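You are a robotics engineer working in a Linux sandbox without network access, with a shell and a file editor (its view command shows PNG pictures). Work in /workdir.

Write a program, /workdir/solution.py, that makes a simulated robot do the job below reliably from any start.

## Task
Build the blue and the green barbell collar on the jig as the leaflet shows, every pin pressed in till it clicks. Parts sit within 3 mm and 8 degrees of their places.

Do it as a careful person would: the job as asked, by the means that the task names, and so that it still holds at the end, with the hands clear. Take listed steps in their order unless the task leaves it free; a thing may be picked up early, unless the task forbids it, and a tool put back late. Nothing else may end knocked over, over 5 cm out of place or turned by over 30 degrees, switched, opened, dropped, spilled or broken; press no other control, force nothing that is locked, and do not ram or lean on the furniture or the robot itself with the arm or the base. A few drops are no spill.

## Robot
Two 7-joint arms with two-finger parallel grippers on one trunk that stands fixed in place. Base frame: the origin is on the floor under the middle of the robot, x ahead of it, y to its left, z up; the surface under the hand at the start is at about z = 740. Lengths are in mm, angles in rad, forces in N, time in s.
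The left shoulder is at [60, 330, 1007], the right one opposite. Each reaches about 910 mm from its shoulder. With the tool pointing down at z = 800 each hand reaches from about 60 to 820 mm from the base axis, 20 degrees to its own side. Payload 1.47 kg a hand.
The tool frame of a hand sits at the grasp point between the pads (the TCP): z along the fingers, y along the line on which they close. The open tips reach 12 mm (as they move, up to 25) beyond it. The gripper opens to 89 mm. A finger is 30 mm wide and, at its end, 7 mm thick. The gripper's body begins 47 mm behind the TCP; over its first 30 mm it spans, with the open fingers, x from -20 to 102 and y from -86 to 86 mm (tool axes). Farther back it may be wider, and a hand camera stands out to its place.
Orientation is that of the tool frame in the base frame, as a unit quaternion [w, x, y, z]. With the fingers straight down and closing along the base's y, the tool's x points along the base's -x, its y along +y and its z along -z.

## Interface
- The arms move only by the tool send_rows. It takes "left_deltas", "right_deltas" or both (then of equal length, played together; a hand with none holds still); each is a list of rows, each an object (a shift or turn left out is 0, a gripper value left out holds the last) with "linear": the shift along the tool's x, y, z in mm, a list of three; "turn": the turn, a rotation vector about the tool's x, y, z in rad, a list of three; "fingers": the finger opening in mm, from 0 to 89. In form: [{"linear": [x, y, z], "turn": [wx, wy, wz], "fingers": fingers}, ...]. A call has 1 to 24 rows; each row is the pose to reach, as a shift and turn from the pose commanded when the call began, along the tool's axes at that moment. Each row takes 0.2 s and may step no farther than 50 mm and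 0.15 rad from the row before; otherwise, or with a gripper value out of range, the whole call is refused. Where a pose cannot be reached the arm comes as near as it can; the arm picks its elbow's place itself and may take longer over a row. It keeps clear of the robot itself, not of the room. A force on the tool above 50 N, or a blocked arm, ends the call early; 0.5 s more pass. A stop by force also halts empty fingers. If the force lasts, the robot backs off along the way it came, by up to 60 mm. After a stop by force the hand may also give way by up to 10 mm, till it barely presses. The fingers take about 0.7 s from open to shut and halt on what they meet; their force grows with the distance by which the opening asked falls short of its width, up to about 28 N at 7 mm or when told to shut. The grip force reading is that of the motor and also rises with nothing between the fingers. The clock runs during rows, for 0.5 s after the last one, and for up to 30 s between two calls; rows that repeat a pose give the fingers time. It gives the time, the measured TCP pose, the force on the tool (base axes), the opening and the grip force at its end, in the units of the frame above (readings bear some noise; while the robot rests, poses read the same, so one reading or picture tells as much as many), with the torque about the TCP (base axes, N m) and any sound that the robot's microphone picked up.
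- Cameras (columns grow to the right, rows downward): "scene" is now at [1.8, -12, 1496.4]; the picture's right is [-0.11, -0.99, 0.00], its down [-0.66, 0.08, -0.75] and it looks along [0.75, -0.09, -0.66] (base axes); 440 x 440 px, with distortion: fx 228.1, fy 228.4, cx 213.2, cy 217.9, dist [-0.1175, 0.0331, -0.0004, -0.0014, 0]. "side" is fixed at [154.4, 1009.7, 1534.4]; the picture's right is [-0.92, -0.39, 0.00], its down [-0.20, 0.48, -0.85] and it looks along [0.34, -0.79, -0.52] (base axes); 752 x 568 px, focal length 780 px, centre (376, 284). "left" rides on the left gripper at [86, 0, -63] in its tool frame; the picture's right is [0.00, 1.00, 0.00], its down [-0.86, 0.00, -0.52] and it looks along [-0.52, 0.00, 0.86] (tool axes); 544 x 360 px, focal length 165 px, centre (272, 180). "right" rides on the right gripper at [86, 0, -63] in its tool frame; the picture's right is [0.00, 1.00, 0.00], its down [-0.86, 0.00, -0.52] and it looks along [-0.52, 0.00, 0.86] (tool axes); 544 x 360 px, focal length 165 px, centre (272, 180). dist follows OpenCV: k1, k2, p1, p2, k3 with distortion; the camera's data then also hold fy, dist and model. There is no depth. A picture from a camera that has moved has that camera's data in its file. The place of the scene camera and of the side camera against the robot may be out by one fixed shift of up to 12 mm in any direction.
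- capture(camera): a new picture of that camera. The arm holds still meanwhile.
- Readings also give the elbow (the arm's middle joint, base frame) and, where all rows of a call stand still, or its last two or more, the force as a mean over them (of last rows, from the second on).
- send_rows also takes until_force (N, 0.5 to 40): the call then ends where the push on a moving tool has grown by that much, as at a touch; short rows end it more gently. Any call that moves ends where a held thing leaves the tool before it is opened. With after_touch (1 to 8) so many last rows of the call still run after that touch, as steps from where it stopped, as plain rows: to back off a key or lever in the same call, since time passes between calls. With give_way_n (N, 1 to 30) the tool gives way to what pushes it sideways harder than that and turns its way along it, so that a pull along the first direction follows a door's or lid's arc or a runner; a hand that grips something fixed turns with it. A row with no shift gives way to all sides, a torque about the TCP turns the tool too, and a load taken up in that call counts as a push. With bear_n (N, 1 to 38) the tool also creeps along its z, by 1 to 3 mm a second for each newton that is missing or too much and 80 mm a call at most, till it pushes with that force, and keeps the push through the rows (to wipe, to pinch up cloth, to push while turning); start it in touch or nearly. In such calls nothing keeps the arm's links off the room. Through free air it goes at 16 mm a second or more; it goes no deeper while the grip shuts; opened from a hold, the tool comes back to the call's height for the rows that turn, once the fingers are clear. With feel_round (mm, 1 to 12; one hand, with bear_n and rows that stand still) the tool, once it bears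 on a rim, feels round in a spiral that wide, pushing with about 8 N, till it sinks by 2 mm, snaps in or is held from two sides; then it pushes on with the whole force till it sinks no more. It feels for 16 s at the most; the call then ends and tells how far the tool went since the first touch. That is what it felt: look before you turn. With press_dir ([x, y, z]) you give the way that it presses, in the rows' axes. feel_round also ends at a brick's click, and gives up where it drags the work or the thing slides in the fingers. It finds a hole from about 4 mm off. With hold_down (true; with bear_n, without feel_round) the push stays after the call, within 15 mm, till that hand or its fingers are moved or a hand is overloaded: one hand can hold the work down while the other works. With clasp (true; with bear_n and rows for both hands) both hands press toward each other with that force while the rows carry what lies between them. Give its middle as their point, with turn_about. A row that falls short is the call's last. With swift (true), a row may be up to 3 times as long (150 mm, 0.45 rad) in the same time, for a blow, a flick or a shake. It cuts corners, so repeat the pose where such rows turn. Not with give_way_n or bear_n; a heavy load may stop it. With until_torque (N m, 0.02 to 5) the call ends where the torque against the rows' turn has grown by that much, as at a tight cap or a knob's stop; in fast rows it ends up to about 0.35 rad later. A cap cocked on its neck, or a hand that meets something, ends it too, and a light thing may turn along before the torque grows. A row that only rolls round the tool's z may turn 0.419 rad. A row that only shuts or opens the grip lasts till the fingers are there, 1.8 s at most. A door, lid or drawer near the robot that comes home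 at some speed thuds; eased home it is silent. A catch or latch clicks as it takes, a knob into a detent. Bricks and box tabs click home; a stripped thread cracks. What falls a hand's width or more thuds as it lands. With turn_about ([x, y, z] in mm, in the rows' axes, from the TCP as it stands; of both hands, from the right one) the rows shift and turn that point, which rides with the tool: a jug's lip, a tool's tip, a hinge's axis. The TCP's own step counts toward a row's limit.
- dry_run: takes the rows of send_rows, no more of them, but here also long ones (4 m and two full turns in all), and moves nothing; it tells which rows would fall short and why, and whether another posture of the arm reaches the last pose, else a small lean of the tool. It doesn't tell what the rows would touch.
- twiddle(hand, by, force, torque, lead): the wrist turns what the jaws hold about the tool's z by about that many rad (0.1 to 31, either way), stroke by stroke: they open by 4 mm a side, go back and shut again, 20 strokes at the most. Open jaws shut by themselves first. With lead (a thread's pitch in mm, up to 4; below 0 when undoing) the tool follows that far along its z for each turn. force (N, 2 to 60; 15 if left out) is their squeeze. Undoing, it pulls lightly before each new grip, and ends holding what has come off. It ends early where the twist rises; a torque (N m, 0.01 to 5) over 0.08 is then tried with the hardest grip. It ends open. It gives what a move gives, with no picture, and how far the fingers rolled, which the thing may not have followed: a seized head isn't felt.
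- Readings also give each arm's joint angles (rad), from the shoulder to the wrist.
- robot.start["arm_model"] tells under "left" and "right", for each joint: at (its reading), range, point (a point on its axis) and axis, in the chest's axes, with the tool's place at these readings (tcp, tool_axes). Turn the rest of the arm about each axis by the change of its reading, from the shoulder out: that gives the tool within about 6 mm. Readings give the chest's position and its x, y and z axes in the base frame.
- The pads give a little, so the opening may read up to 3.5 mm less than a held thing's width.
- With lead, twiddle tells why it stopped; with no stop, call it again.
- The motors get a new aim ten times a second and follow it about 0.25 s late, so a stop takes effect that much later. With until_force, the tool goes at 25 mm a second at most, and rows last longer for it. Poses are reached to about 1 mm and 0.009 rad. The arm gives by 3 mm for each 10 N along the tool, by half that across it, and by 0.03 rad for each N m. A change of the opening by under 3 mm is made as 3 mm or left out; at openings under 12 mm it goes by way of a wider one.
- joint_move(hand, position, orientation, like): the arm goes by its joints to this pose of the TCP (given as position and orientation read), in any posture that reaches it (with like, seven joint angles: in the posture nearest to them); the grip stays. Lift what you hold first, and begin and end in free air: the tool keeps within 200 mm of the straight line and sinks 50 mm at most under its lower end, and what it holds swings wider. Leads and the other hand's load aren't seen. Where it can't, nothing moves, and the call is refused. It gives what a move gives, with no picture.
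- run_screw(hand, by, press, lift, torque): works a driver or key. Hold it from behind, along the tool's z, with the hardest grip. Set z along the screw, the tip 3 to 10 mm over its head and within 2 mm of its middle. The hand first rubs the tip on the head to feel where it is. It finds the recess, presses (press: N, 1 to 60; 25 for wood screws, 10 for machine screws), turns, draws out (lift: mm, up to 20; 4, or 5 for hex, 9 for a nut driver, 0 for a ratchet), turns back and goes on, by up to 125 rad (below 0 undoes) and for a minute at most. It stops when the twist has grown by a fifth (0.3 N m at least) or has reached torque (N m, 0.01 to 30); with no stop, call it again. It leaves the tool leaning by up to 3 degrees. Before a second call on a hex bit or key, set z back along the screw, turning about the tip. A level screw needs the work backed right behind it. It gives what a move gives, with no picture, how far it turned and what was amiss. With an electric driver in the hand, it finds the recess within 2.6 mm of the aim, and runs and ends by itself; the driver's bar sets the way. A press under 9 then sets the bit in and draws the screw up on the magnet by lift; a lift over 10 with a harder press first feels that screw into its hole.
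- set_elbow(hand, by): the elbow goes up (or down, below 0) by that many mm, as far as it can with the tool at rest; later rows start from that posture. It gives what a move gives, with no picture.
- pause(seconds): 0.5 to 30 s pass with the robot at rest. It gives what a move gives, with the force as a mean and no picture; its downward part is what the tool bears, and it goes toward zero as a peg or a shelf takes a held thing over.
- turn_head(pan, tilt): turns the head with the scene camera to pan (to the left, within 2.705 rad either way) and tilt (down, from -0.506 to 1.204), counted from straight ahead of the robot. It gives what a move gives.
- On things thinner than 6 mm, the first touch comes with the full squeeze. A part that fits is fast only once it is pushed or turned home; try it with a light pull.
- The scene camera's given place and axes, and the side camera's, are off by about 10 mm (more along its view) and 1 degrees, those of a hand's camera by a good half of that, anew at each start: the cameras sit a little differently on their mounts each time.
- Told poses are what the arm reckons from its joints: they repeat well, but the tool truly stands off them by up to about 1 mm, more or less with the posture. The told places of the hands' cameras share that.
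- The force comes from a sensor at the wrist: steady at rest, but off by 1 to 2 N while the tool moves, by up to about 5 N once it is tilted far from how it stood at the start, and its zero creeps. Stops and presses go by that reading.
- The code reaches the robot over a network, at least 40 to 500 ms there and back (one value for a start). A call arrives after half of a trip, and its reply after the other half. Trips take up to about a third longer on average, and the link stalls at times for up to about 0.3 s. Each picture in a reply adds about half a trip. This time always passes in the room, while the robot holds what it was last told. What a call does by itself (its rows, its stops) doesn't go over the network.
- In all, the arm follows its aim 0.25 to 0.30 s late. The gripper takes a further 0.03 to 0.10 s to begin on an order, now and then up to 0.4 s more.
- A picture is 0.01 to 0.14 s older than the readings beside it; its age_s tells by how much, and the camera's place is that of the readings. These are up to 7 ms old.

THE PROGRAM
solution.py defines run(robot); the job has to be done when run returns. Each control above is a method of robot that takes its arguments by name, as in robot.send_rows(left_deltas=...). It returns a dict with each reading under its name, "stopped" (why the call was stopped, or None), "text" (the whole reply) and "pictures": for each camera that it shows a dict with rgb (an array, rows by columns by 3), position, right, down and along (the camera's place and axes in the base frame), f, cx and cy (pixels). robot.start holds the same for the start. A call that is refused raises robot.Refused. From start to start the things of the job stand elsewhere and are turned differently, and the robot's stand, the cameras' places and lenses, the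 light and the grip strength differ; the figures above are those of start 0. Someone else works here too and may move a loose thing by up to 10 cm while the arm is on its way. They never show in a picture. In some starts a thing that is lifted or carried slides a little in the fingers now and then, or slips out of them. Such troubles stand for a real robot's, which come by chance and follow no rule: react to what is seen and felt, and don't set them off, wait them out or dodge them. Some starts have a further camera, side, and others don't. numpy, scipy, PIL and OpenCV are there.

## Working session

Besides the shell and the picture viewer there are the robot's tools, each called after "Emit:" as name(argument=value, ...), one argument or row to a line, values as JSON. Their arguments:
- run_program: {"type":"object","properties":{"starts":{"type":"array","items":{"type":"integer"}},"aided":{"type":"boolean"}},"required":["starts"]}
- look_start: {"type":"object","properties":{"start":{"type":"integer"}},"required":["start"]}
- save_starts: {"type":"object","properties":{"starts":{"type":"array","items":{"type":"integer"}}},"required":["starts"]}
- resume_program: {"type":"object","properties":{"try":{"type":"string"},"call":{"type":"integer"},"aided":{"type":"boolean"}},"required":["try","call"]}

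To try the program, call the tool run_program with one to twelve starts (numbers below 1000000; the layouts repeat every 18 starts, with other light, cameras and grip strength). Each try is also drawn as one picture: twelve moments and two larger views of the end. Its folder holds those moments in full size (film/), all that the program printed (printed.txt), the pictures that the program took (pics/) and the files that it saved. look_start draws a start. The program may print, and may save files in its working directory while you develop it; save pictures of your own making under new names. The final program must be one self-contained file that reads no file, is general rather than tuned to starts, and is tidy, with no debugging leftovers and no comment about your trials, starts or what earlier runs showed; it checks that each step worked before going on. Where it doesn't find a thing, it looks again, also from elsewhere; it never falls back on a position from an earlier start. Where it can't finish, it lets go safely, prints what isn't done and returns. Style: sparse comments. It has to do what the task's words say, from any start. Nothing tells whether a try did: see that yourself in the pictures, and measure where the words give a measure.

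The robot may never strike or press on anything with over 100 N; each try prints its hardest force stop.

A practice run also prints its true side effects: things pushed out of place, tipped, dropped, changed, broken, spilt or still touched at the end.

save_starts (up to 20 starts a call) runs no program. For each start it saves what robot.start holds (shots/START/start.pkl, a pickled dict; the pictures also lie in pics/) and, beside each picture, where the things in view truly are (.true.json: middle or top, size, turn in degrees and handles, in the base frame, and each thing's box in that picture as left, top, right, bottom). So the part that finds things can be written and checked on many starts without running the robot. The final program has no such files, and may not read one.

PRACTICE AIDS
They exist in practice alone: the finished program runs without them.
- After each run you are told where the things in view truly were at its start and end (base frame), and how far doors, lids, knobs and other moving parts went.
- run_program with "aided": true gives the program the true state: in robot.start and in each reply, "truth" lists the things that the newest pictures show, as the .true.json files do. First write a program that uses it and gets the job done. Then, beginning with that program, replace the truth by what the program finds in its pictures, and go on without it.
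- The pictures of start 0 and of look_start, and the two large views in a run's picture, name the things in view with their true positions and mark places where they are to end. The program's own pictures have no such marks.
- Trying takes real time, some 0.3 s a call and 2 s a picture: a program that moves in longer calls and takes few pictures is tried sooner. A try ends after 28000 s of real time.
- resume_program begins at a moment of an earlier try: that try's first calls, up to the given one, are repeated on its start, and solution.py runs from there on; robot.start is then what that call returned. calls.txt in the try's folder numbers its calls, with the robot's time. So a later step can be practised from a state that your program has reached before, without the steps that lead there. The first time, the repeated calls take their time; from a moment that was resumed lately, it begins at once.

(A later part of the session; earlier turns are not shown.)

View /workdir/v/a.png

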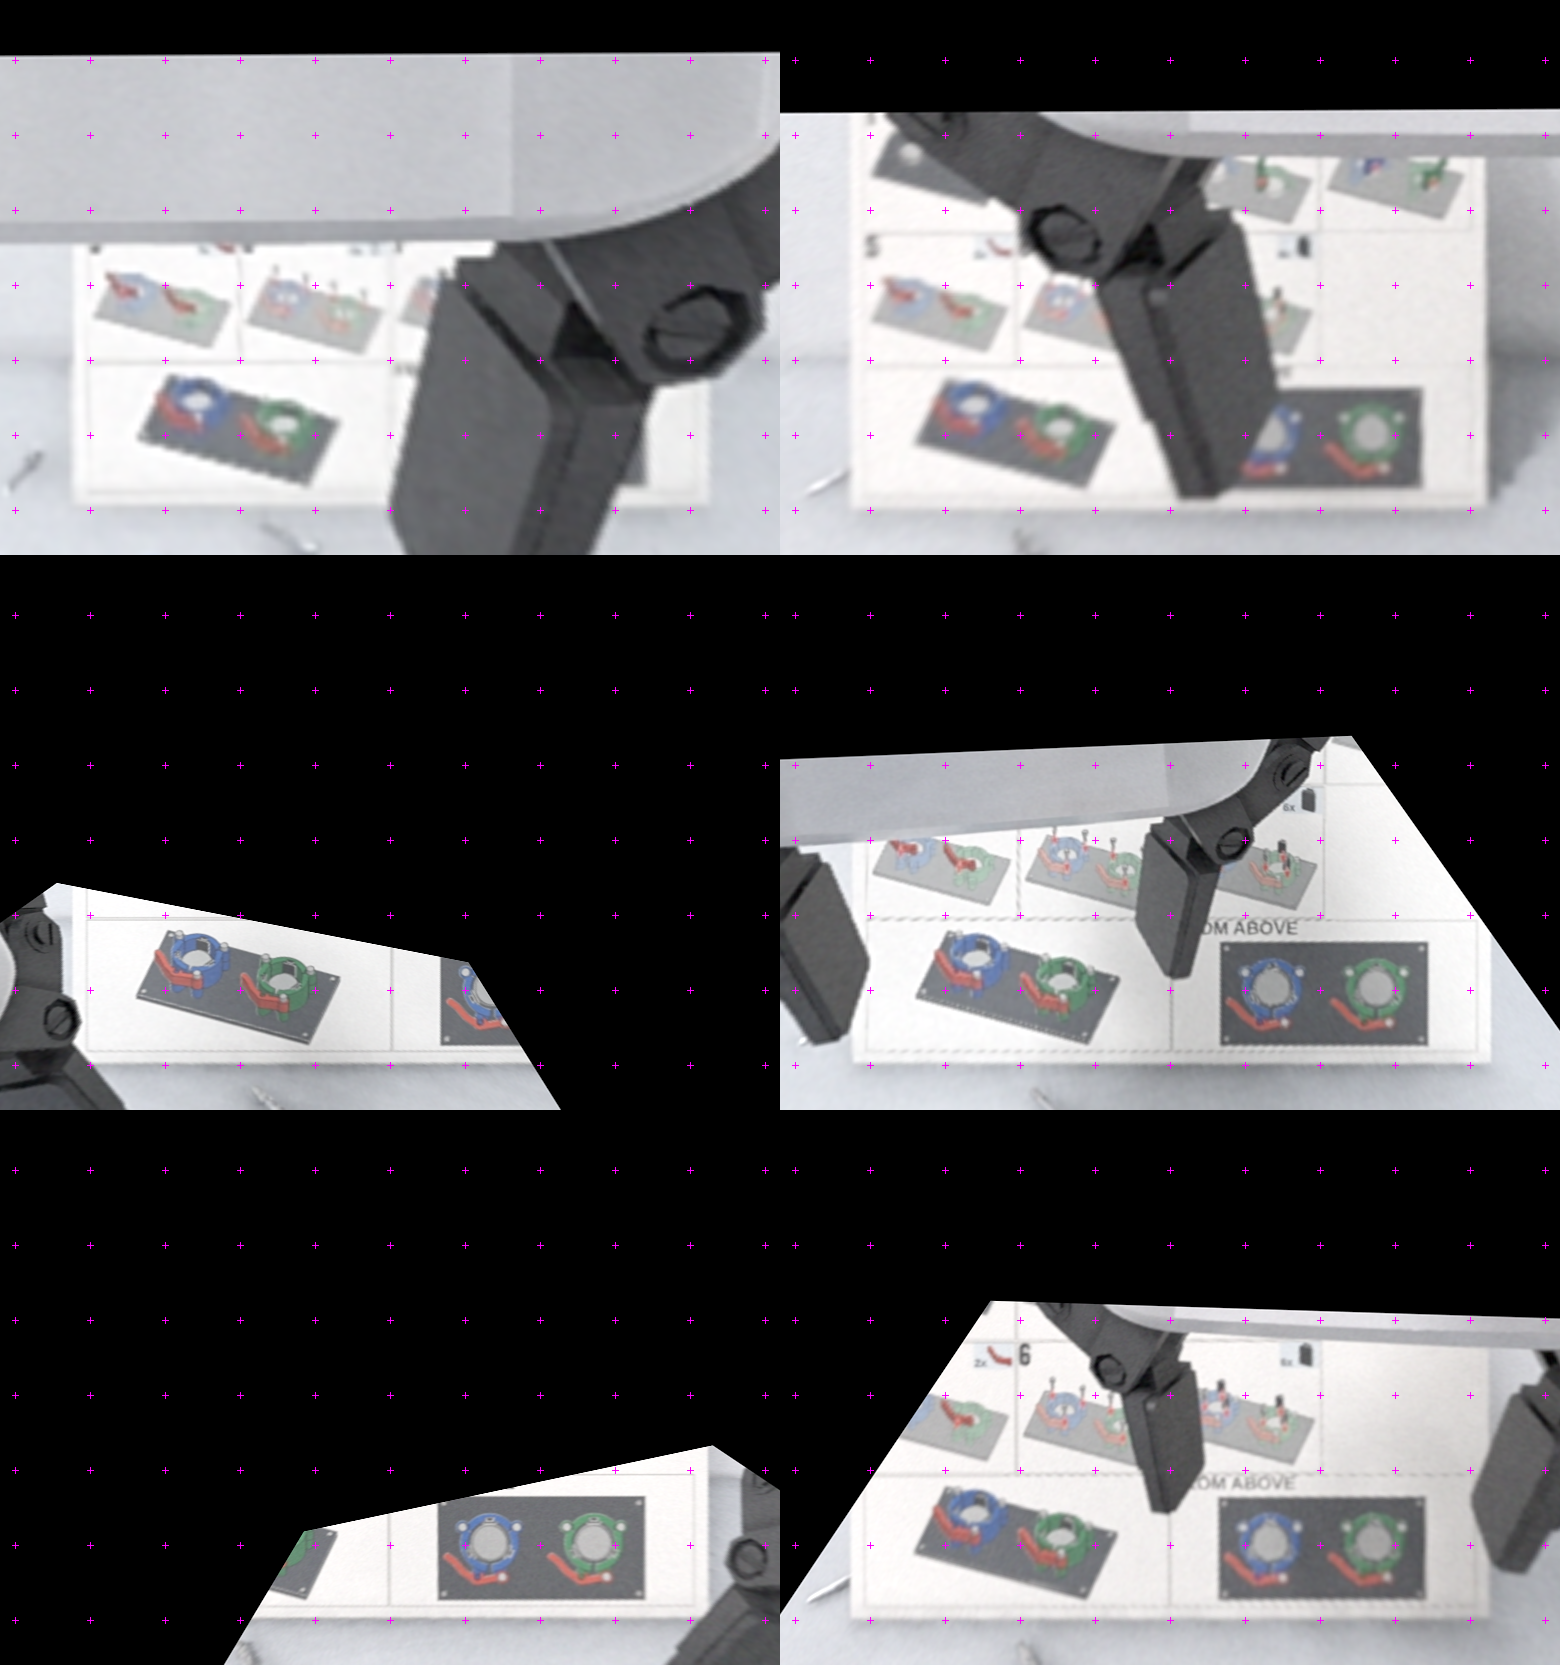

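```bash
cd /workdir && ls -la . src dev && wc -l src/* dev/*.py
```

```text
.:
total 72
drwxr-xr-x  9 agent agent  4096 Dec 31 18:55 .
drwxr-xr-x 22 root  root   4096 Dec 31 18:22 ..
drwxr-xr-x  2 agent agent  4096 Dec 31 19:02 dev
drwxr-xr-x  2 agent agent  4096 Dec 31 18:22 pics
drwxr-xr-x 11 agent agent  4096 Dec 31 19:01 runs
drwxr-xr-x 20 agent agent  4096 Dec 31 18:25 shots
-rw-r--r--  1 agent agent 30765 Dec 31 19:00 solution.py
drwxr-xr-x  2 agent agent  4096 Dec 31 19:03 src
drwxr-xr-x  3 agent agent  4096 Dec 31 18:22 start0
drwxr-xr-x  2 agent agent  4096 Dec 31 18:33 v

dev:
total 92
drwxr-xr-x 2 agent agent 4096 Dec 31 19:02 .
drwxr-xr-x 9 agent agent 4096 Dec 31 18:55 ..
-rw-r--r-- 1 agent agent 2167 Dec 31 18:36 base.py
-rw-r--r-- 1 agent agent  314 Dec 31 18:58 build.py
-rw-r--r-- 1 agent agent 3534 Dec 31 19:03 cal.pkl
-rw-r--r-- 1 agent agent  671 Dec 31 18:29 e1.py
-rw-r--r-- 1 agent agent 1477 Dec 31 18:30 e2.py
-rw-r--r-- 1 agent agent 1557 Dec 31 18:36 e3.py
-rw-r--r-- 1 agent agent 2072 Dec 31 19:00 e4.py
-rw-r--r-- 1 agent agent 2146 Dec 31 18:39 f1.py
-rw-r--r-- 1 agent agent 1249 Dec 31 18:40 f2.py
-rw-r--r-- 1 agent agent 4540 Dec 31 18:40 f3.py
-rw-r--r-- 1 agent agent 4724 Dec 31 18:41 f4.py
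-rw-r--r-- 1 agent agent 9002 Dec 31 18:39 fitshape.py
-rw-r--r-- 1 agent agent 2663 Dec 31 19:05 lib.py
-rw-r--r-- 1 agent agent 1116 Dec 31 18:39 par1.pkl
-rw-r--r-- 1 agent agent 2887 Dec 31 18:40 par3.pkl
-rw-r--r-- 1 agent agent 2924 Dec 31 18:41 par4.pkl
-rw-r--r-- 1 agent agent 1526 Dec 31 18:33 rect.py

src:
total 44
drwxr-xr-x 2 agent agent  4096 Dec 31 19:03 .
drwxr-xr-x 9 agent agent  4096 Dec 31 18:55 ..
-rw-r--r-- 1 agent agent  1835 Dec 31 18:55 a_geo.py
-rw-r--r-- 1 agent agent  9416 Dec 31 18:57 b_shapes.py
-rw-r--r-- 1 agent agent 12180 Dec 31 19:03 c_vision.py
-rw-r--r-- 1 agent agent  5260 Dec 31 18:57 d_arm.py
   77 src/a_geo.py
  196 src/b_shapes.py
  230 src/c_vision.py
  127 src/d_arm.py
   42 dev/base.py
    5 dev/build.py
   17 dev/e1.py
   31 dev/e2.py
   31 dev/e3.py
   32 dev/e4.py
   35 dev/f1.py
   23 dev/f2.py
   57 dev/f3.py
   59 dev/f4.py
  145 dev/fitshape.py
   46 dev/lib.py
   31 dev/rect.py
 1184 total
```

```bash
cd /workdir && cat src/a_geo.py src/b_shapes.py
```

```text
"""Builds the blue and the green barbell collar on the jig, in the leaflet's order.

Lengths are in mm, angles in rad unless called degrees, poses are 4 x 4 matrices in the base frame.
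"""
import itertools

import cv2
import numpy as np
from scipy.spatial import ConvexHull
from scipy.spatial.transform import Rotation

X, Y, Z = np.eye(3)
inv, norm, rad = np.linalg.inv, np.linalg.norm, np.radians


class Setback(Exception):
    """A step did not work out."""


# ---------------------------------------------------------------- poses

def frame(axes, place):
    pose = np.eye(4)
    pose[:3, :3], pose[:3, 3] = axes, place
    return pose


def shift(place):
    return frame(np.eye(3), place)


def turn(vector):
    return frame(cv2.Rodrigues(np.array(vector, float))[0], 0)


def flat(x, y, z, yaw):
    return shift((x, y, z)) @ turn(yaw * Z)


def about(point, motion):
    """Shifts by motion[:3] and turns by motion[3:] about the point."""
    return shift(point + motion[:3]) @ turn(motion[3:]) @ shift(-point)


def turn_of(pose):
    return Rotation.from_matrix(pose[:3, :3]).as_rotvec()


def moved(pose, points):
    return points @ pose[:3, :3].T + pose[:3, 3]


def unit(vectors):
    return vectors / (norm(vectors, axis=-1, keepdims=True) + 1e-9)


def wrap(angle):
    return (angle + np.pi) % (2 * np.pi) - np.pi


def swing(start, end):
    """The least turn that takes one direction to another."""
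    axis = np.cross(start, end)
    if norm(axis) < 1e-6:
        axis = 1e-9 * X
    return axis / norm(axis) * np.arctan2(norm(axis), start @ end)


def lattice(*spans):
    return np.stack(np.meshgrid(*spans, indexing='ij'), -1).reshape(-1, len(spans)).astype(float)


def round_kernel(radius):
    return cv2.getStructuringElement(cv2.MORPH_ELLIPSE, (2 * radius + 1, 2 * radius + 1))


DOWN = turn(np.pi * Y)


# ---------------------------------------------------------------- shapes

def polar(radius, degrees):
    return radius * np.stack([np.cos(rad(degrees)), np.sin(rad(degrees))], -1)


def bearing(vector):
    return np.degrees(np.arctan2(vector[1], vector[0]))


def arc(centre, radius, start, end, count):
    return centre + polar(radius, np.linspace(start, end, count))


def disc(centre, radius):
    return arc(centre, radius, 0, 360, 49 if radius > 15 else 25)[:-1]


def box(x0, x1, y0, y1):
    return np.array([(x0, y0), (x1, y0), (x1, y1), (x0, y1)], float)


def spun(outline, degrees):
    return np.array(outline, float) @ turn(rad(degrees) * Z)[:2, :2].T


def capsule(start, end, radius):
    way = bearing(np.subtract(end, start))
    return np.vstack([arc(end, radius, way - 90, way + 90, 9), arc(start, radius, way + 90, way + 270, 9)])


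def prism(outline, low, high, top=None):
    """The lower and the upper rim of an upright prism or frustum, anticlockwise."""
    way = 1 if cv2.contourArea(np.float32(outline), True) > 0 else -1
    return tuple(np.c_[rim[::way], np.full(len(rim), z)]
                 for rim, z in ((outline, low), (outline if top is None else top, high)))


class Solid:
    """A shape made of prisms, with marks (outlines of holes) on their upper faces."""
    CELL = 0.3

    def __init__(self, prisms, marks=(), step=1.5, grain=1.2):
        corners = np.vstack([rim for rims in prisms for rim in rims])
        self.low, self.high = corners.min(0), corners.max(0)
        self.levels = np.unique(corners[:, 2])
        width, depth = ((self.high - self.low)[:2] / self.CELL).astype(int) + 5
        self.slabs = np.zeros((len(self.levels) + 1, depth, width), np.uint8)
        for rims in prisms:
            slim = min(rims, key=lambda rim: np.ptp(rim[:, 0]))
            outline = np.int32(np.round(((slim - self.low)[:, :2] / self.CELL + 2) * 16))
            for k in np.nonzero((self.levels > rims[0][0, 2]) & (self.levels <= rims[1][0, 2]))[0]:
                cv2.fillPoly(self.slabs[k], [outline], 1, shift=4)
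        cells = lattice(*[np.linspace(a + .1, b - .1, int((b - a) / grain) + 2) for a, b in zip(self.low, self.high)])
        cells = cells[self.holds(cells)]
        buried = np.all([self.holds(cells + way * grain) for way in (X, Y, Z, -X, -Y, -Z)], 0)
        self.middle, self.skin = cells.mean(0), cells[~buried]
        self.radius = norm(corners - self.middle, axis=1).max()
        self.hull = corners[ConvexHull(corners).vertices]
        edges = [edge for rims in prisms for edge in self.prism_edges(*rims, step)]
        for outline, z in marks:
            points, runs, _ = self.along_rim(prism(outline, z, z)[0], step)
            edges.append((points, runs, 0 * runs + Z, 0 * runs + Z, np.ones(len(runs), bool)))
        self.points, self.runs, self.face_a, self.face_b, self.sharp = map(np.concatenate, zip(*edges))

    def holds(self, points):
        cell = np.rint((points[..., :2] - self.low[:2]) / self.CELL + 2).astype(int)
        return self.slabs[np.searchsorted(self.levels, points[..., 2]), cell[..., 1].clip(0, self.slabs.shape[1] - 1),
                          cell[..., 0].clip(0, self.slabs.shape[2] - 1)] > 0

    @staticmethod
    def along_rim(rim, step):
        sides = np.roll(rim, -1, 0) - rim
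        ends = np.r_[0, np.cumsum(norm(sides, axis=1))]
        count = max(12, int(ends[-1] / step))
        way = (np.arange(count) + .5) / count * ends[-1]
        side = np.searchsorted(ends, way) - 1
        runs = unit(sides[side])
        return rim[side] + runs * (way - ends[side])[:, None], runs, side

    def prism_edges(self, low, top, step):
        """Points on the exposed convex edges, each with its direction, its two faces' normals and its sharpness."""
        sides = unit(np.roll(low, -1, 0) - low)
        faces = unit(np.cross(sides, top - low))
        for rim, up in ((low, -Z), (top, Z)):
            points, runs, side = self.along_rim(rim, step)
            aside = .7 * (np.cross(runs, Z) - up)
            free = ~self.holds(points + aside) & ~self.holds(points - aside)
            yield points[free], runs[free], faces[side][free], 0 * runs[free] + up, free[free]
        count = int((top - low)[0, 2] / step)
        corner = np.repeat(np.nonzero(np.cross(np.roll(sides, 1, 0), sides)[:, 2] > 0)[0], count)
        share = (np.arange(len(corner)) % max(count, 1) + .5) / max(count, 1)
        runs, before, after = (top - low)[corner], faces[corner - 1], faces[corner]
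        points = low[corner] + runs * share[:, None]
        free = ~self.holds(points + .7 * before) & ~self.holds(points + .7 * after)
        yield points[free], unit(runs[free]), before[free], after[free], np.sum(before * after, 1)[free] < .6

    def edges_from(self, eye):
        """Creases and outlines that face the eye, and points just clear of them."""
        front_a, front_b = (np.sum(face * (eye - self.points), 1) > 0 for face in (self.face_a, self.face_b))
        keep = (front_a != front_b) | (self.sharp & front_a)
        points = self.points[keep]
        return points, self.runs[keep], points + .7 * unit(self.face_a[keep] + self.face_b[keep])


# Collar parts share one frame: its origin is the foot of the jig's boss, x points right and y away.
BORE, RIM, HALF, TOP = 29.05, 38.86, 19.5, 39.5
KNUCKLES = polar(41.93, np.array([150, 30]))
POST, EYE = np.array([-16.75, -46]), np.array([16.75, -46])
HANDLE = np.array([(-26.3, -44.4), (-35.8, -37.4), (-47.25, -23.35), (-56.5, -16.25)])
SLOTS = {'hinge jaw': 90, 'catch jaw': 206.8, 'lever jaw': 333.2}
BOSS_TOP, PLATE, PITCH = 20.7, 8.2, 46
PIN_LENGTH, HEAD, PAD_HEIGHT = 42, 9, 40


def jaw_wall(start, end, slot, cuts=()):
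    """Outline of a jaw's wall between two bearings, cut back around the given knuckles."""
    rays = arc(0, 1, start, end, 100)
    outer = np.full(len(rays), RIM)
    for knuckle in cuts:
        depth = (rays @ knuckle) ** 2 - knuckle @ knuckle + 9.3 ** 2
        outer = np.where(depth > 0, np.minimum(outer, rays @ knuckle - np.sqrt(abs(depth))), outer)
    groove = [(10.56, 27.06), (10.56, 29.07), (4.82, 29.07), (6.62, 33.98)]
    groove = spun([(-x, y) for x, y in groove] + groove[::-1], slot - 90)
    return np.vstack([rays * outer[:, None], arc(0, BORE, end, slot + 21.3, 14)[:-1], groove,
                      arc(0, BORE, slot - 21.3, start, 14)[1:]])


def hinge_jaw():
    walls = [prism(jaw_wall(31.2, 148.8, 90), 0, HALF), prism(jaw_wall(31.2, 148.8, 90, KNUCKLES), HALF, TOP)]
    return Solid(walls + [prism(disc(k, 8.4), 0, HALF) for k in KNUCKLES], [(disc(k, 3.1), HALF) for k in KNUCKLES])


def side_jaw(with_post):
    mirror = np.array([1 if with_post else -1, 1])
    lug = np.vstack([arc(POST, 8.4, 160.3, 340.3, 13), POST + spun([(-14, 8.9), (-14, -8.9)], 250.3)])
    span = (151.2, 264.8, SLOTS['catch jaw'])
    prisms = [prism(jaw_wall(*span, KNUCKLES[:1]) * mirror, 0, 20.4), prism(jaw_wall(*span) * mirror, 20.4, TOP),
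              prism(disc(KNUCKLES[0] * mirror, 8.4), 20.4, TOP), prism(lug * mirror, 0, 19.3)]
    marks = [(disc(KNUCKLES[0] * mirror, 3.1), TOP)]
    if with_post:
        prisms += [prism(disc(POST, 4.05), 19.3, 35.9), prism(disc(POST, 4.05), 35.9, 37.7, disc(POST, 2.6))]
    else:
        marks.append((disc(EYE, 3.1), 19.3))
    return Solid(prisms, marks)


def locking_lever():
    notch = np.vstack([arc(POST, 9.5, 118, 422, 30), arc(POST, 4.45, 0, -180, 12)])
    bars = [capsule(EYE, (-8, -49.7), 4.57)] + [capsule(a, b, 4.56) for a, b in zip(HANDLE, HANDLE[1:])]
    return Solid([prism(outline, 0, HALF) for outline in [disc(EYE, 8.5), notch] + bars], [(disc(EYE, 3.05), HALF)])


def hinge_pin():
    """The origin lies under the head."""
    tip = HEAD - PIN_LENGTH
    return Solid([prism(disc(0, 6), 0, HEAD), prism(disc(0, 2.75), tip + 5, 0),
                  prism(disc(0, 1.25), tip, tip + 5, disc(0, 2.75))], step=1.0, grain=0.8)


def rubber_pad():
    """The origin lies at the foot of the plate's back, y points to the dovetail."""
    prisms = []
    for full, slim in ((box(-10, 10, -3, 0), box(-7.8, 7.8, -3, 0)),
                       (np.array([(-4.3, 0), (4.3, 0), (6, 5), (-6, 5)]),
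                        np.array([(-2.6, 0), (2.6, 0), (4, 4.5), (-4, 4.5)]))):
        prisms += [prism(slim, 0, 2.2, full), prism(full, 2.2, 37.8), prism(full, 37.8, PAD_HEIGHT, slim)]
    return Solid(prisms, step=1.2, grain=0.9)


def jig_plate():
    prisms = [prism(box(-140, 140, -78, 62), -PLATE, 0)]
    for boss in ((-70, 0), (70, 0)):
        prisms += [prism(disc(boss, 25.05), 0, 18.5), prism(disc(boss, 25.05), 18.5, BOSS_TOP, disc(boss, 23.1))]
    return Solid(prisms, [(disc(screw, 3.55), 1.7) for screw in lattice((-131, 131), (-69, 53))], 3, 2)


def pad_rack():
    holes = [(disc(((k - 2.5) * PITCH, 48.2), 3.6), 34.3) for k in range(6)]
    return Solid([prism(box(-138, 138, -13.7, 34.3), 0, 15.3), prism(box(-138, 138, 34.3, 62.1), 0, 34.3)], holes, 3, 2)


SOLIDS = {'jig': jig_plate(), 'rack': pad_rack(), 'hinge jaw': hinge_jaw(), 'catch jaw': side_jaw(True),
          'lever jaw': side_jaw(False), 'lever': locking_lever(), 'pin': hinge_pin(), 'pad': rubber_pad()}


class Thing:
    def __init__(self, kind, colour, pose):
        self.kind, self.colour, self.pose = kind, colour, pose
        self.solid = SOLIDS[kind]

    @property
    def middle(self):
        return moved(self.pose, self.solid.middle)
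```

```bash
cd /workdir && cat src/c_vision.py src/d_arm.py
```

```text
# ---------------------------------------------------------------- pictures

CAMERA = frame(np.array([(0, 1, 0), (-.85586, 0, -.51721), (-.51721, 0, .85586)]).T, (86.15, 0, -62.7))
FINGER_PROFILE = ([(-.6, 1), (8.5, 1), (8.5, -19), (-.6, -19)], [(-.6, -17), (15, -17), (19, -41), (-.6, -41)],
                  [(2, -38), (22, -36), (40, -58), (42, -75), (2, -55)])
RAY = np.r_[0:10:.7, 10:130:1.6]


def fingertip(gap):
    """How far the fingertips reach beyond the TCP."""
    return np.sqrt(55 ** 2 - (35.465 - (89 - gap) / 2) ** 2) - 29.84


class View:
    """A picture from a hand camera. 'slip' corrects the place that the arm reckoned."""

    def __init__(self, arm, picture, gap):
        left, _, right = np.linalg.svd(np.array([picture[axis] for axis in ('right', 'down', 'along')]).T)
        self.told = frame(left @ right, picture['position']) @ inv(CAMERA)
        self.arm, self.gap, self.slip = arm, gap, np.zeros(3)
        self.focal, self.centre = picture['f'], np.array([picture['cx'], picture['cy']]) - .5
        self.image = cv2.GaussianBlur(np.float32(picture['rgb']), (0, 0), .6)
        self.size = np.array(self.image.shape[1::-1])
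        self.maps = {}

    @property
    def tool(self):
        return shift(self.slip) @ self.told

    @property
    def camera(self):
        return self.tool @ self.arm.mount

    def pixels(self, points):
        return self.centre + self.focal * points[..., :2] / np.maximum(points[..., 2:], 1)

    def project(self, points):
        return self.pixels(moved(inv(self.camera), points))

    def shows(self, pixels, border=2):
        return ((pixels > border) & (pixels < self.size - 1 - border)).all(-1)

    def gripper_mask(self):
        mask, tip, half = np.zeros(self.image.shape[:2], np.uint8), fingertip(self.gap), self.gap / 2
        blocks = [lattice((-38, 39), (-55, 55), (-53, -75))]
        for side in (-1, 1):
            links = [[(half + y, tip + z) for y, z in outline] for outline in FINGER_PROFILE]
            links.append([(half + 2, tip - 42), (half + 40, tip - 58), (48, -88), (10, -76)])
            blocks += [np.array([(x, side * y, z) for x in (-wide, wide) for y, z in link])
                       for link, wide in zip(links, (17, 17, 20, 21))]
        for block in blocks:
            outline = self.pixels(moved(inv(self.arm.mount), block)).clip(-3000, 3000)
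            cv2.fillConvexPoly(mask, cv2.convexHull(np.int32(np.round(outline))), 1)
        return mask

    def edges(self, thing, others, border):
        """The thing's edge points (in its own frame) that the camera can see, and their directions."""
        camera = self.camera
        points, runs, clear = thing.solid.edges_from(moved(inv(thing.pose), camera[:3, 3]))
        clear = moved(thing.pose, clear)
        pixels = self.project(moved(thing.pose, points))
        keep = np.nonzero(self.shows(pixels, border))[0]
        covered = self.gripper_mask()[tuple(np.int32(np.round(pixels[keep, ::-1])).T)] > 0
        keep = keep[~covered | (moved(inv(self.tool), clear[keep])[:, 0] > 18)]
        for other in [thing] + [other for other in others if other is not thing]:
            start, towards = clear[keep], unit(camera[:3, 3] - clear[keep])
            along = np.sum((other.middle - start) * towards, 1).clip(0, RAY[-1])
            near = norm(start + towards * along[:, None] - other.middle, axis=1) < other.solid.radius
            rays = start[near, None] + towards[near, None] * RAY[:, None]
            near[near] = other.solid.holds(moved(inv(other.pose), rays)).any(1)
            keep = keep[~near]
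        return points[keep], runs[keep]

    def find_steps(self, pixels, normals, reach):
        """How far along each normal the picture has an edge, and a weight for its contrast."""
        way = np.arange(-reach - 1, reach + 1.01, .5)
        line = pixels[:, None] + normals[:, None] * way[:, None]
        aside = .7 * normals[:, None, ::-1] * (1, -1)
        profile = sum(cv2.remap(self.image, np.float32(line + s * aside), None, cv2.INTER_CUBIC) for s in (-1, 1)) / 2
        slope = norm(profile[:, 2:] - profile[:, :-2], axis=2)
        before, here, after, way = slope[:, :-2], slope[:, 1:-1], slope[:, 2:], way[2:-2]
        score = np.where((here > before) & (here >= after), here ** .6 * np.exp(-(way / reach) ** 2), 0)
        best = np.arange(len(score)), score.argmax(1)
        before, here, after = before[best], here[best], after[best]
        offset = way[best[1]] + .25 * (before - after) / np.minimum(before - 2 * here + after, -1e-6)
        found = (score[best] > 0) & (here > 2)
        return np.where(found, offset, reach), np.where(found, np.minimum(here / 12, 1), 0)

    def material(self, colour):
        """For each pixel, from 0 to 1, how much it looks like that material."""
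        if not self.maps:
            pixels = self.image[self.gripper_mask() == 0][::7]
            light = pixels.mean(1)
            grey = pixels[(np.ptp(pixels, axis=1) < .4 * light) & (light >= np.percentile(light, 60))]
            white = np.median(grey if len(grey) > 100 else pixels, 0) + 1
            red, green, blue = cv2.split(np.float32(self.image / white))

            def over(a, b, low, high):
                return (((a - b) / (a + b + .06) - low) / (high - low)).clip(0, 1)
            self.maps = {'blue': over(blue, red, .12, .26) * over(blue, green, .03, .1),
                         'green': over(green, np.maximum(red, blue), .06, .16),
                         'red': over(red, green, .2, .34) * over(blue, green, -.3, -.2),
                         'wood': over(red, blue, .08, .18) * over(green, blue, .02, .07) * over(green, red, -.3, -.22)}
            plain, bright = 1 - sum(self.maps.values()).clip(0, 1), np.maximum(np.maximum(red, green), blue)
            self.maps['black'] = plain * over(1, bright, .3, .42)
        return self.maps[colour]

    def ground(self, image, centre, half, cell):
        """Resamples an image onto a level square (rows along x, columns along y); also tells which cells show."""
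        steps = np.arange(-int(half / cell), int(half / cell) + 1) * cell
        pixels = self.project(centre + lattice(steps, steps, [0])).reshape(len(steps), -1, 2)
        pixels = np.float32(pixels.clip(-9, 9999))
        known = cv2.remap(1 - self.gripper_mask(), pixels, None, cv2.INTER_NEAREST)
        return cv2.remap(image, pixels, None, cv2.INTER_LINEAR), known


def adjust(put, spread, pairs, scene, reaches):
    """Fits the numbers that put() applies, with their expected spread, so that each (view, thing) pair's
    edges lie on the picture's. Returns the share of edge points that agree, and their count."""
    numbers, prior = np.zeros(len(spread)), np.array(spread, float) ** -2
    share = count = 0
    for reach in reaches:
        put(numbers)
        found = []
        for view, thing in pairs:
            points, runs = view.edges(thing, scene, reach + 3)
            if len(points) > 3:
                pixels = view.project(moved(thing.pose, points))
                normals = unit(view.project(moved(thing.pose, points + .1 * runs)) - pixels)[:, ::-1] * (1, -1)
                found.append((view, thing, points, pixels, normals) + view.find_steps(pixels, normals, reach))
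        if not found:
            return 0, 0
        offsets, weights = (np.concatenate([item[k] for item in found]) for k in (5, 6))
        slopes = np.zeros((len(offsets), len(numbers)))
        for k, probe in enumerate(np.eye(len(numbers)) * 1e-4):
            put(numbers + probe)
            slopes[:, k] = np.concatenate([np.sum((view.project(moved(thing.pose, points)) - pixels) * normals, 1)
                                           for view, thing, points, pixels, normals, _, _ in found]) / 1e-4
        step = 0 * numbers
        for width in np.array([3, 3, 2, 1, 1, 1]) * max(.3, .15 * reach):
            weighted = slopes.T * weights / (1 + ((offsets - slopes @ step) / width) ** 2)
            step = np.linalg.solve(weighted @ slopes + np.diag(prior), weighted @ offsets - prior * numbers)
        numbers += step
        share, count = np.mean((abs(offsets - slopes @ step) < .7) & (weights > 0)), len(offsets)
    put(numbers)
    return share, count


def fit_pose(thing, views, scene, reaches, spread=(20, 20, 1e-3, 1e-5, 1e-5, .5)):
    """Moves the thing onto its edges in the views; by default it stays level at its height."""
    start, middle = thing.pose, thing.middle

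    def put(motion):
        thing.pose = about(middle, motion) @ start
    return adjust(put, spread, [(view, thing) for view in views], scene, reaches)


def cast(eye, points, spot, cell):
    """Where the rays from the eye through the points meet the spot's level, in cells from the spot."""
    hits = eye + (points - eye) * ((eye[2] - spot[2]) / np.maximum(eye[2] - points[:, 2], 20))[:, None]
    return (hits - spot)[:, :2] / cell


def scatter(cells, values, size):
    grid = np.zeros((2 * size + 1, 2 * size + 1) + values.shape[1:], np.float32)
    keep = (abs(cells) < size).all(1)
    np.add.at(grid, tuple(np.int32(np.round(cells[keep] + size)).T), values[keep])
    return grid


def doubled(vectors):
    """Directions with their angle doubled, so that opposite ones agree."""
    x, y = np.moveaxis(unit(vectors), -1, 0)
    return np.stack([x * x - y * y, 2 * x * y], -1)


class OutlineCue:
    """Matches a shape's outline with the patches of one material."""

    def __init__(self, colour):
        self.colour = colour

    def ground(self, view, spot, half, cell):
        likeness, known = view.ground(view.material(self.colour), spot, half, cell)
        return np.float32((2 * likeness - 1) * known)

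    def stencil(self, eye, solid, pose, spot, cell, limit):
        cells = cast(eye, moved(pose, solid.skin), spot, cell)
        size = min(limit, int(abs(cells).max()) + 5)
        inside = np.zeros((2 * size + 1, 2 * size + 1), np.uint8)
        inside[tuple(np.int32(np.round(cells.clip(-size, size) + size)).T)] = 1
        inside = cv2.morphologyEx(inside, cv2.MORPH_CLOSE, round_kernel(1))
        around = cv2.dilate(inside, round_kernel(3)) - inside
        return np.float32(inside / inside.sum() - around / max(around.sum(), 1)) / 2


class EdgeCue:
    """Matches the directions of a shape's edges with those in the picture."""

    def ground(self, view, spot, half, cell):
        light, known = view.ground(np.log(view.image.mean(2) + 10), spot, half, cell)
        slope = np.dstack([cv2.Sobel(light, -1, 0, 1), cv2.Sobel(light, -1, 1, 0)]) / 8
        weight = np.tanh(norm(slope, axis=2) / .03) ** 2 * cv2.erode(known, round_kernel(2))
        return cv2.GaussianBlur(np.float32(doubled(slope) * weight[..., None]), (0, 0), .7)

    def stencil(self, eye, solid, pose, spot, cell, limit):
        points, runs, _ = solid.edges_from(moved(inv(pose), eye))
        cells = cast(eye, moved(pose, points), spot, cell)
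        ways = cast(eye, moved(pose, points + .1 * runs), spot, cell) - cells
        return scatter(cells, -doubled(ways) / len(cells), min(limit, int(abs(cells).max()) + 2))


def match(view, cue, solid, stances, centre, leeway, cell=2.0):
    """Slides the solid in each stance over the ground near the centre: (score, pose), the best first."""
    eye, results, grounds = view.camera[:3, 3], [], {}
    slack, limit = int(leeway / cell), int(2 * solid.radius / cell) + 6
    for stance in stances:
        middle = moved(stance, solid.middle)
        spot = np.r_[centre[:2], round(middle[2])]
        if spot[2] not in grounds:
            grounds[spot[2]] = cue.ground(view, spot, (slack + limit + .5) * cell, cell)
        pose = shift((spot - middle) * (1, 1, 0)) @ stance
        stencil = cue.stencil(eye, solid, pose, spot, cell, limit)
        window = slice(limit - len(stencil) // 2, 2 * slack + limit + len(stencil) // 2 + 1)
        scores = cv2.matchTemplate(grounds[spot[2]][window, window], stencil, cv2.TM_CCORR)
        best = np.array(np.unravel_index(scores.argmax(), scores.shape))
        results.append((float(scores.max()), shift(np.r_[(best - slack) * cell, 0]) @ pose))
    return sorted(results, key=lambda result: -result[0])


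# ---------------------------------------------------------------- arms

def stance_of(pose):
    """Splits a tool pose into its place, its lean from straight down and its yaw."""
    lean = swing(-Z, pose[:3, 2])
    upright = turn(-lean) @ pose @ DOWN
    return np.r_[pose[:3, 3], lean[:2], np.arctan2(upright[1, 0], upright[0, 0])]


def pose_of(stance):
    return shift(stance[:3]) @ turn((stance[3], stance[4], 0)) @ turn(stance[5] * Z) @ DOWN


def steps_between(start, end, stride=45):
    """Stances from after the start to the end, no farther apart than a row may step."""
    way = end - start
    count = int(max(norm(way[:3]) / stride, (norm(way[3:5]) + abs(way[5])) / .14)) + 1
    return [start + way * k / count for k in range(1, count + 1)]


def row(start, pose):
    step = inv(start) @ pose
    return {'linear': step[:3, 3].tolist(), 'turn': turn_of(step).tolist()}


class Link:
    """The robot and its latest readings."""

    def __init__(self, robot):
        self.robot, self.readings = robot, robot.start

    def call(self, control, **arguments):
        try:
            self.readings = getattr(self.robot, control)(**arguments)
        except self.robot.Refused as refusal:
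            raise Setback(f'{control} was refused: {refusal}') from None
        return self.readings


class Arm:
    def __init__(self, link, side):
        self.link, self.side, self.sign = link, side, 1 if side == 'left' else -1
        start = link.robot.start
        self.shoulder = (np.array(start['chest position'])
                         + np.array(start['arm_model'][side]['point'][1]) @ np.array(start['chest axes']))
        self.mount, self.bias = CAMERA, np.zeros(3)

    def read(self, name):
        return np.array(self.link.readings[f'{self.side}_{name}'], float)

    @property
    def gap(self):
        return float(self.read('finger_gap'))

    @property
    def pose(self):
        w, x, y, z = self.read('orientation')
        return frame(Rotation.from_quat((x, y, z, w)).as_matrix(), self.read('position') + self.bias)

    def wrist(self, pose):
        """Roughly where the sixth joint lies and how far the seventh is turned, with the elbow up."""
        back = pose[:3, 3] - 247 * pose[:3, 2]
        out = unit((back - self.shoulder) * (1, 1, 0))
        line = back - 70 * out - self.shoulder
        slope = np.arctan2(line[2], line @ out) - np.arccos(np.clip((norm(line) ** 2 + 34600) / (702 * norm(line)), -1, 1))
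        towards = -out * np.cos(slope + .45) - Z * np.sin(slope + .45)
        towards = unit(towards - pose[:3, 2] * (towards @ pose[:3, 2]))
        roll = np.arctan2(towards @ pose[:3, 1], towards @ pose[:3, 0])
        return back + 76 * towards, wrap(self.sign * roll - np.pi)

    def strain(self, pose):
        """A cost that grows near the ends of the arm's reach and of the wrist's turn."""
        joint, roll = self.wrist(pose)
        stretch = norm(joint - self.shoulder)
        if not 230 < stretch < 643 or abs(roll) > 2.95:
            return np.inf
        return max(0, stretch - 610) / 25 + max(0, 300 - stretch) / 40 + 2 * max(0, abs(roll) - 2.4)

    def wound(self, start, roll, pose):
        """The pose as a stance, with the yaw that keeps the wrist within its turn on the way there."""
        end = stance_of(pose)
        end[5] = start[5] + wrap(end[5] - start[5])
        for share in np.linspace(0, 1, 7):
            roll += wrap(self.wrist(pose_of(start + (end - start) * share))[1] - roll)
        end[5] += self.sign * (wrap(roll) - roll)
        return end

    def stances(self, poses):
        """The present stance and those of the poses."""
        chain, roll = [stance_of(self.pose)], self.read('joint angles')[6]
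        for pose in poses:
            chain.append(self.wound(chain[-1], roll, pose))
            roll = self.wrist(pose)[1]
        return chain

    def run(self, chain, fingers=None, rest=0, stride=45, **options):
        """Moves through a chain of stances. Returns why it was stopped, if it was."""
        poses = [pose_of(step) for a, b in zip(chain, chain[1:]) for step in steps_between(a, b, stride)]
        poses += poses[-1:] * rest
        aim, grip = pose_of(chain[0]), {} if fingers is None else {'fingers': float(np.clip(fingers, 0, 89))}
        while poses:
            batch, poses = poses[:22], poses[22:]
            rows = {f'{self.side}_deltas': [{**row(aim, pose), **grip} for pose in batch]}
            stopped = self.link.call('send_rows', **rows, **options)['stopped']
            if stopped:
                return stopped
            aim = batch[-1]
            if norm(self.pose[:3, 3] - aim[:3, 3]) > 25:
                return 'the arm fell short'
        return None

    def move(self, pose, fingers=None, rest=0, stride=45):
        stopped = self.run(self.stances([pose]), fingers, rest, stride)
        if stopped:
            raise Setback(stopped)

    def look(self):
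        picture = self.link.robot.capture(camera=self.side)['pictures'][self.side]
        view = View(self, picture, self.gap)
        self.trust(view)
        return view

    def trust(self, view):
        """Takes the place of a fresh view as the tool's true one."""
        self.bias = view.tool[:3, 3] - self.read('position')
```

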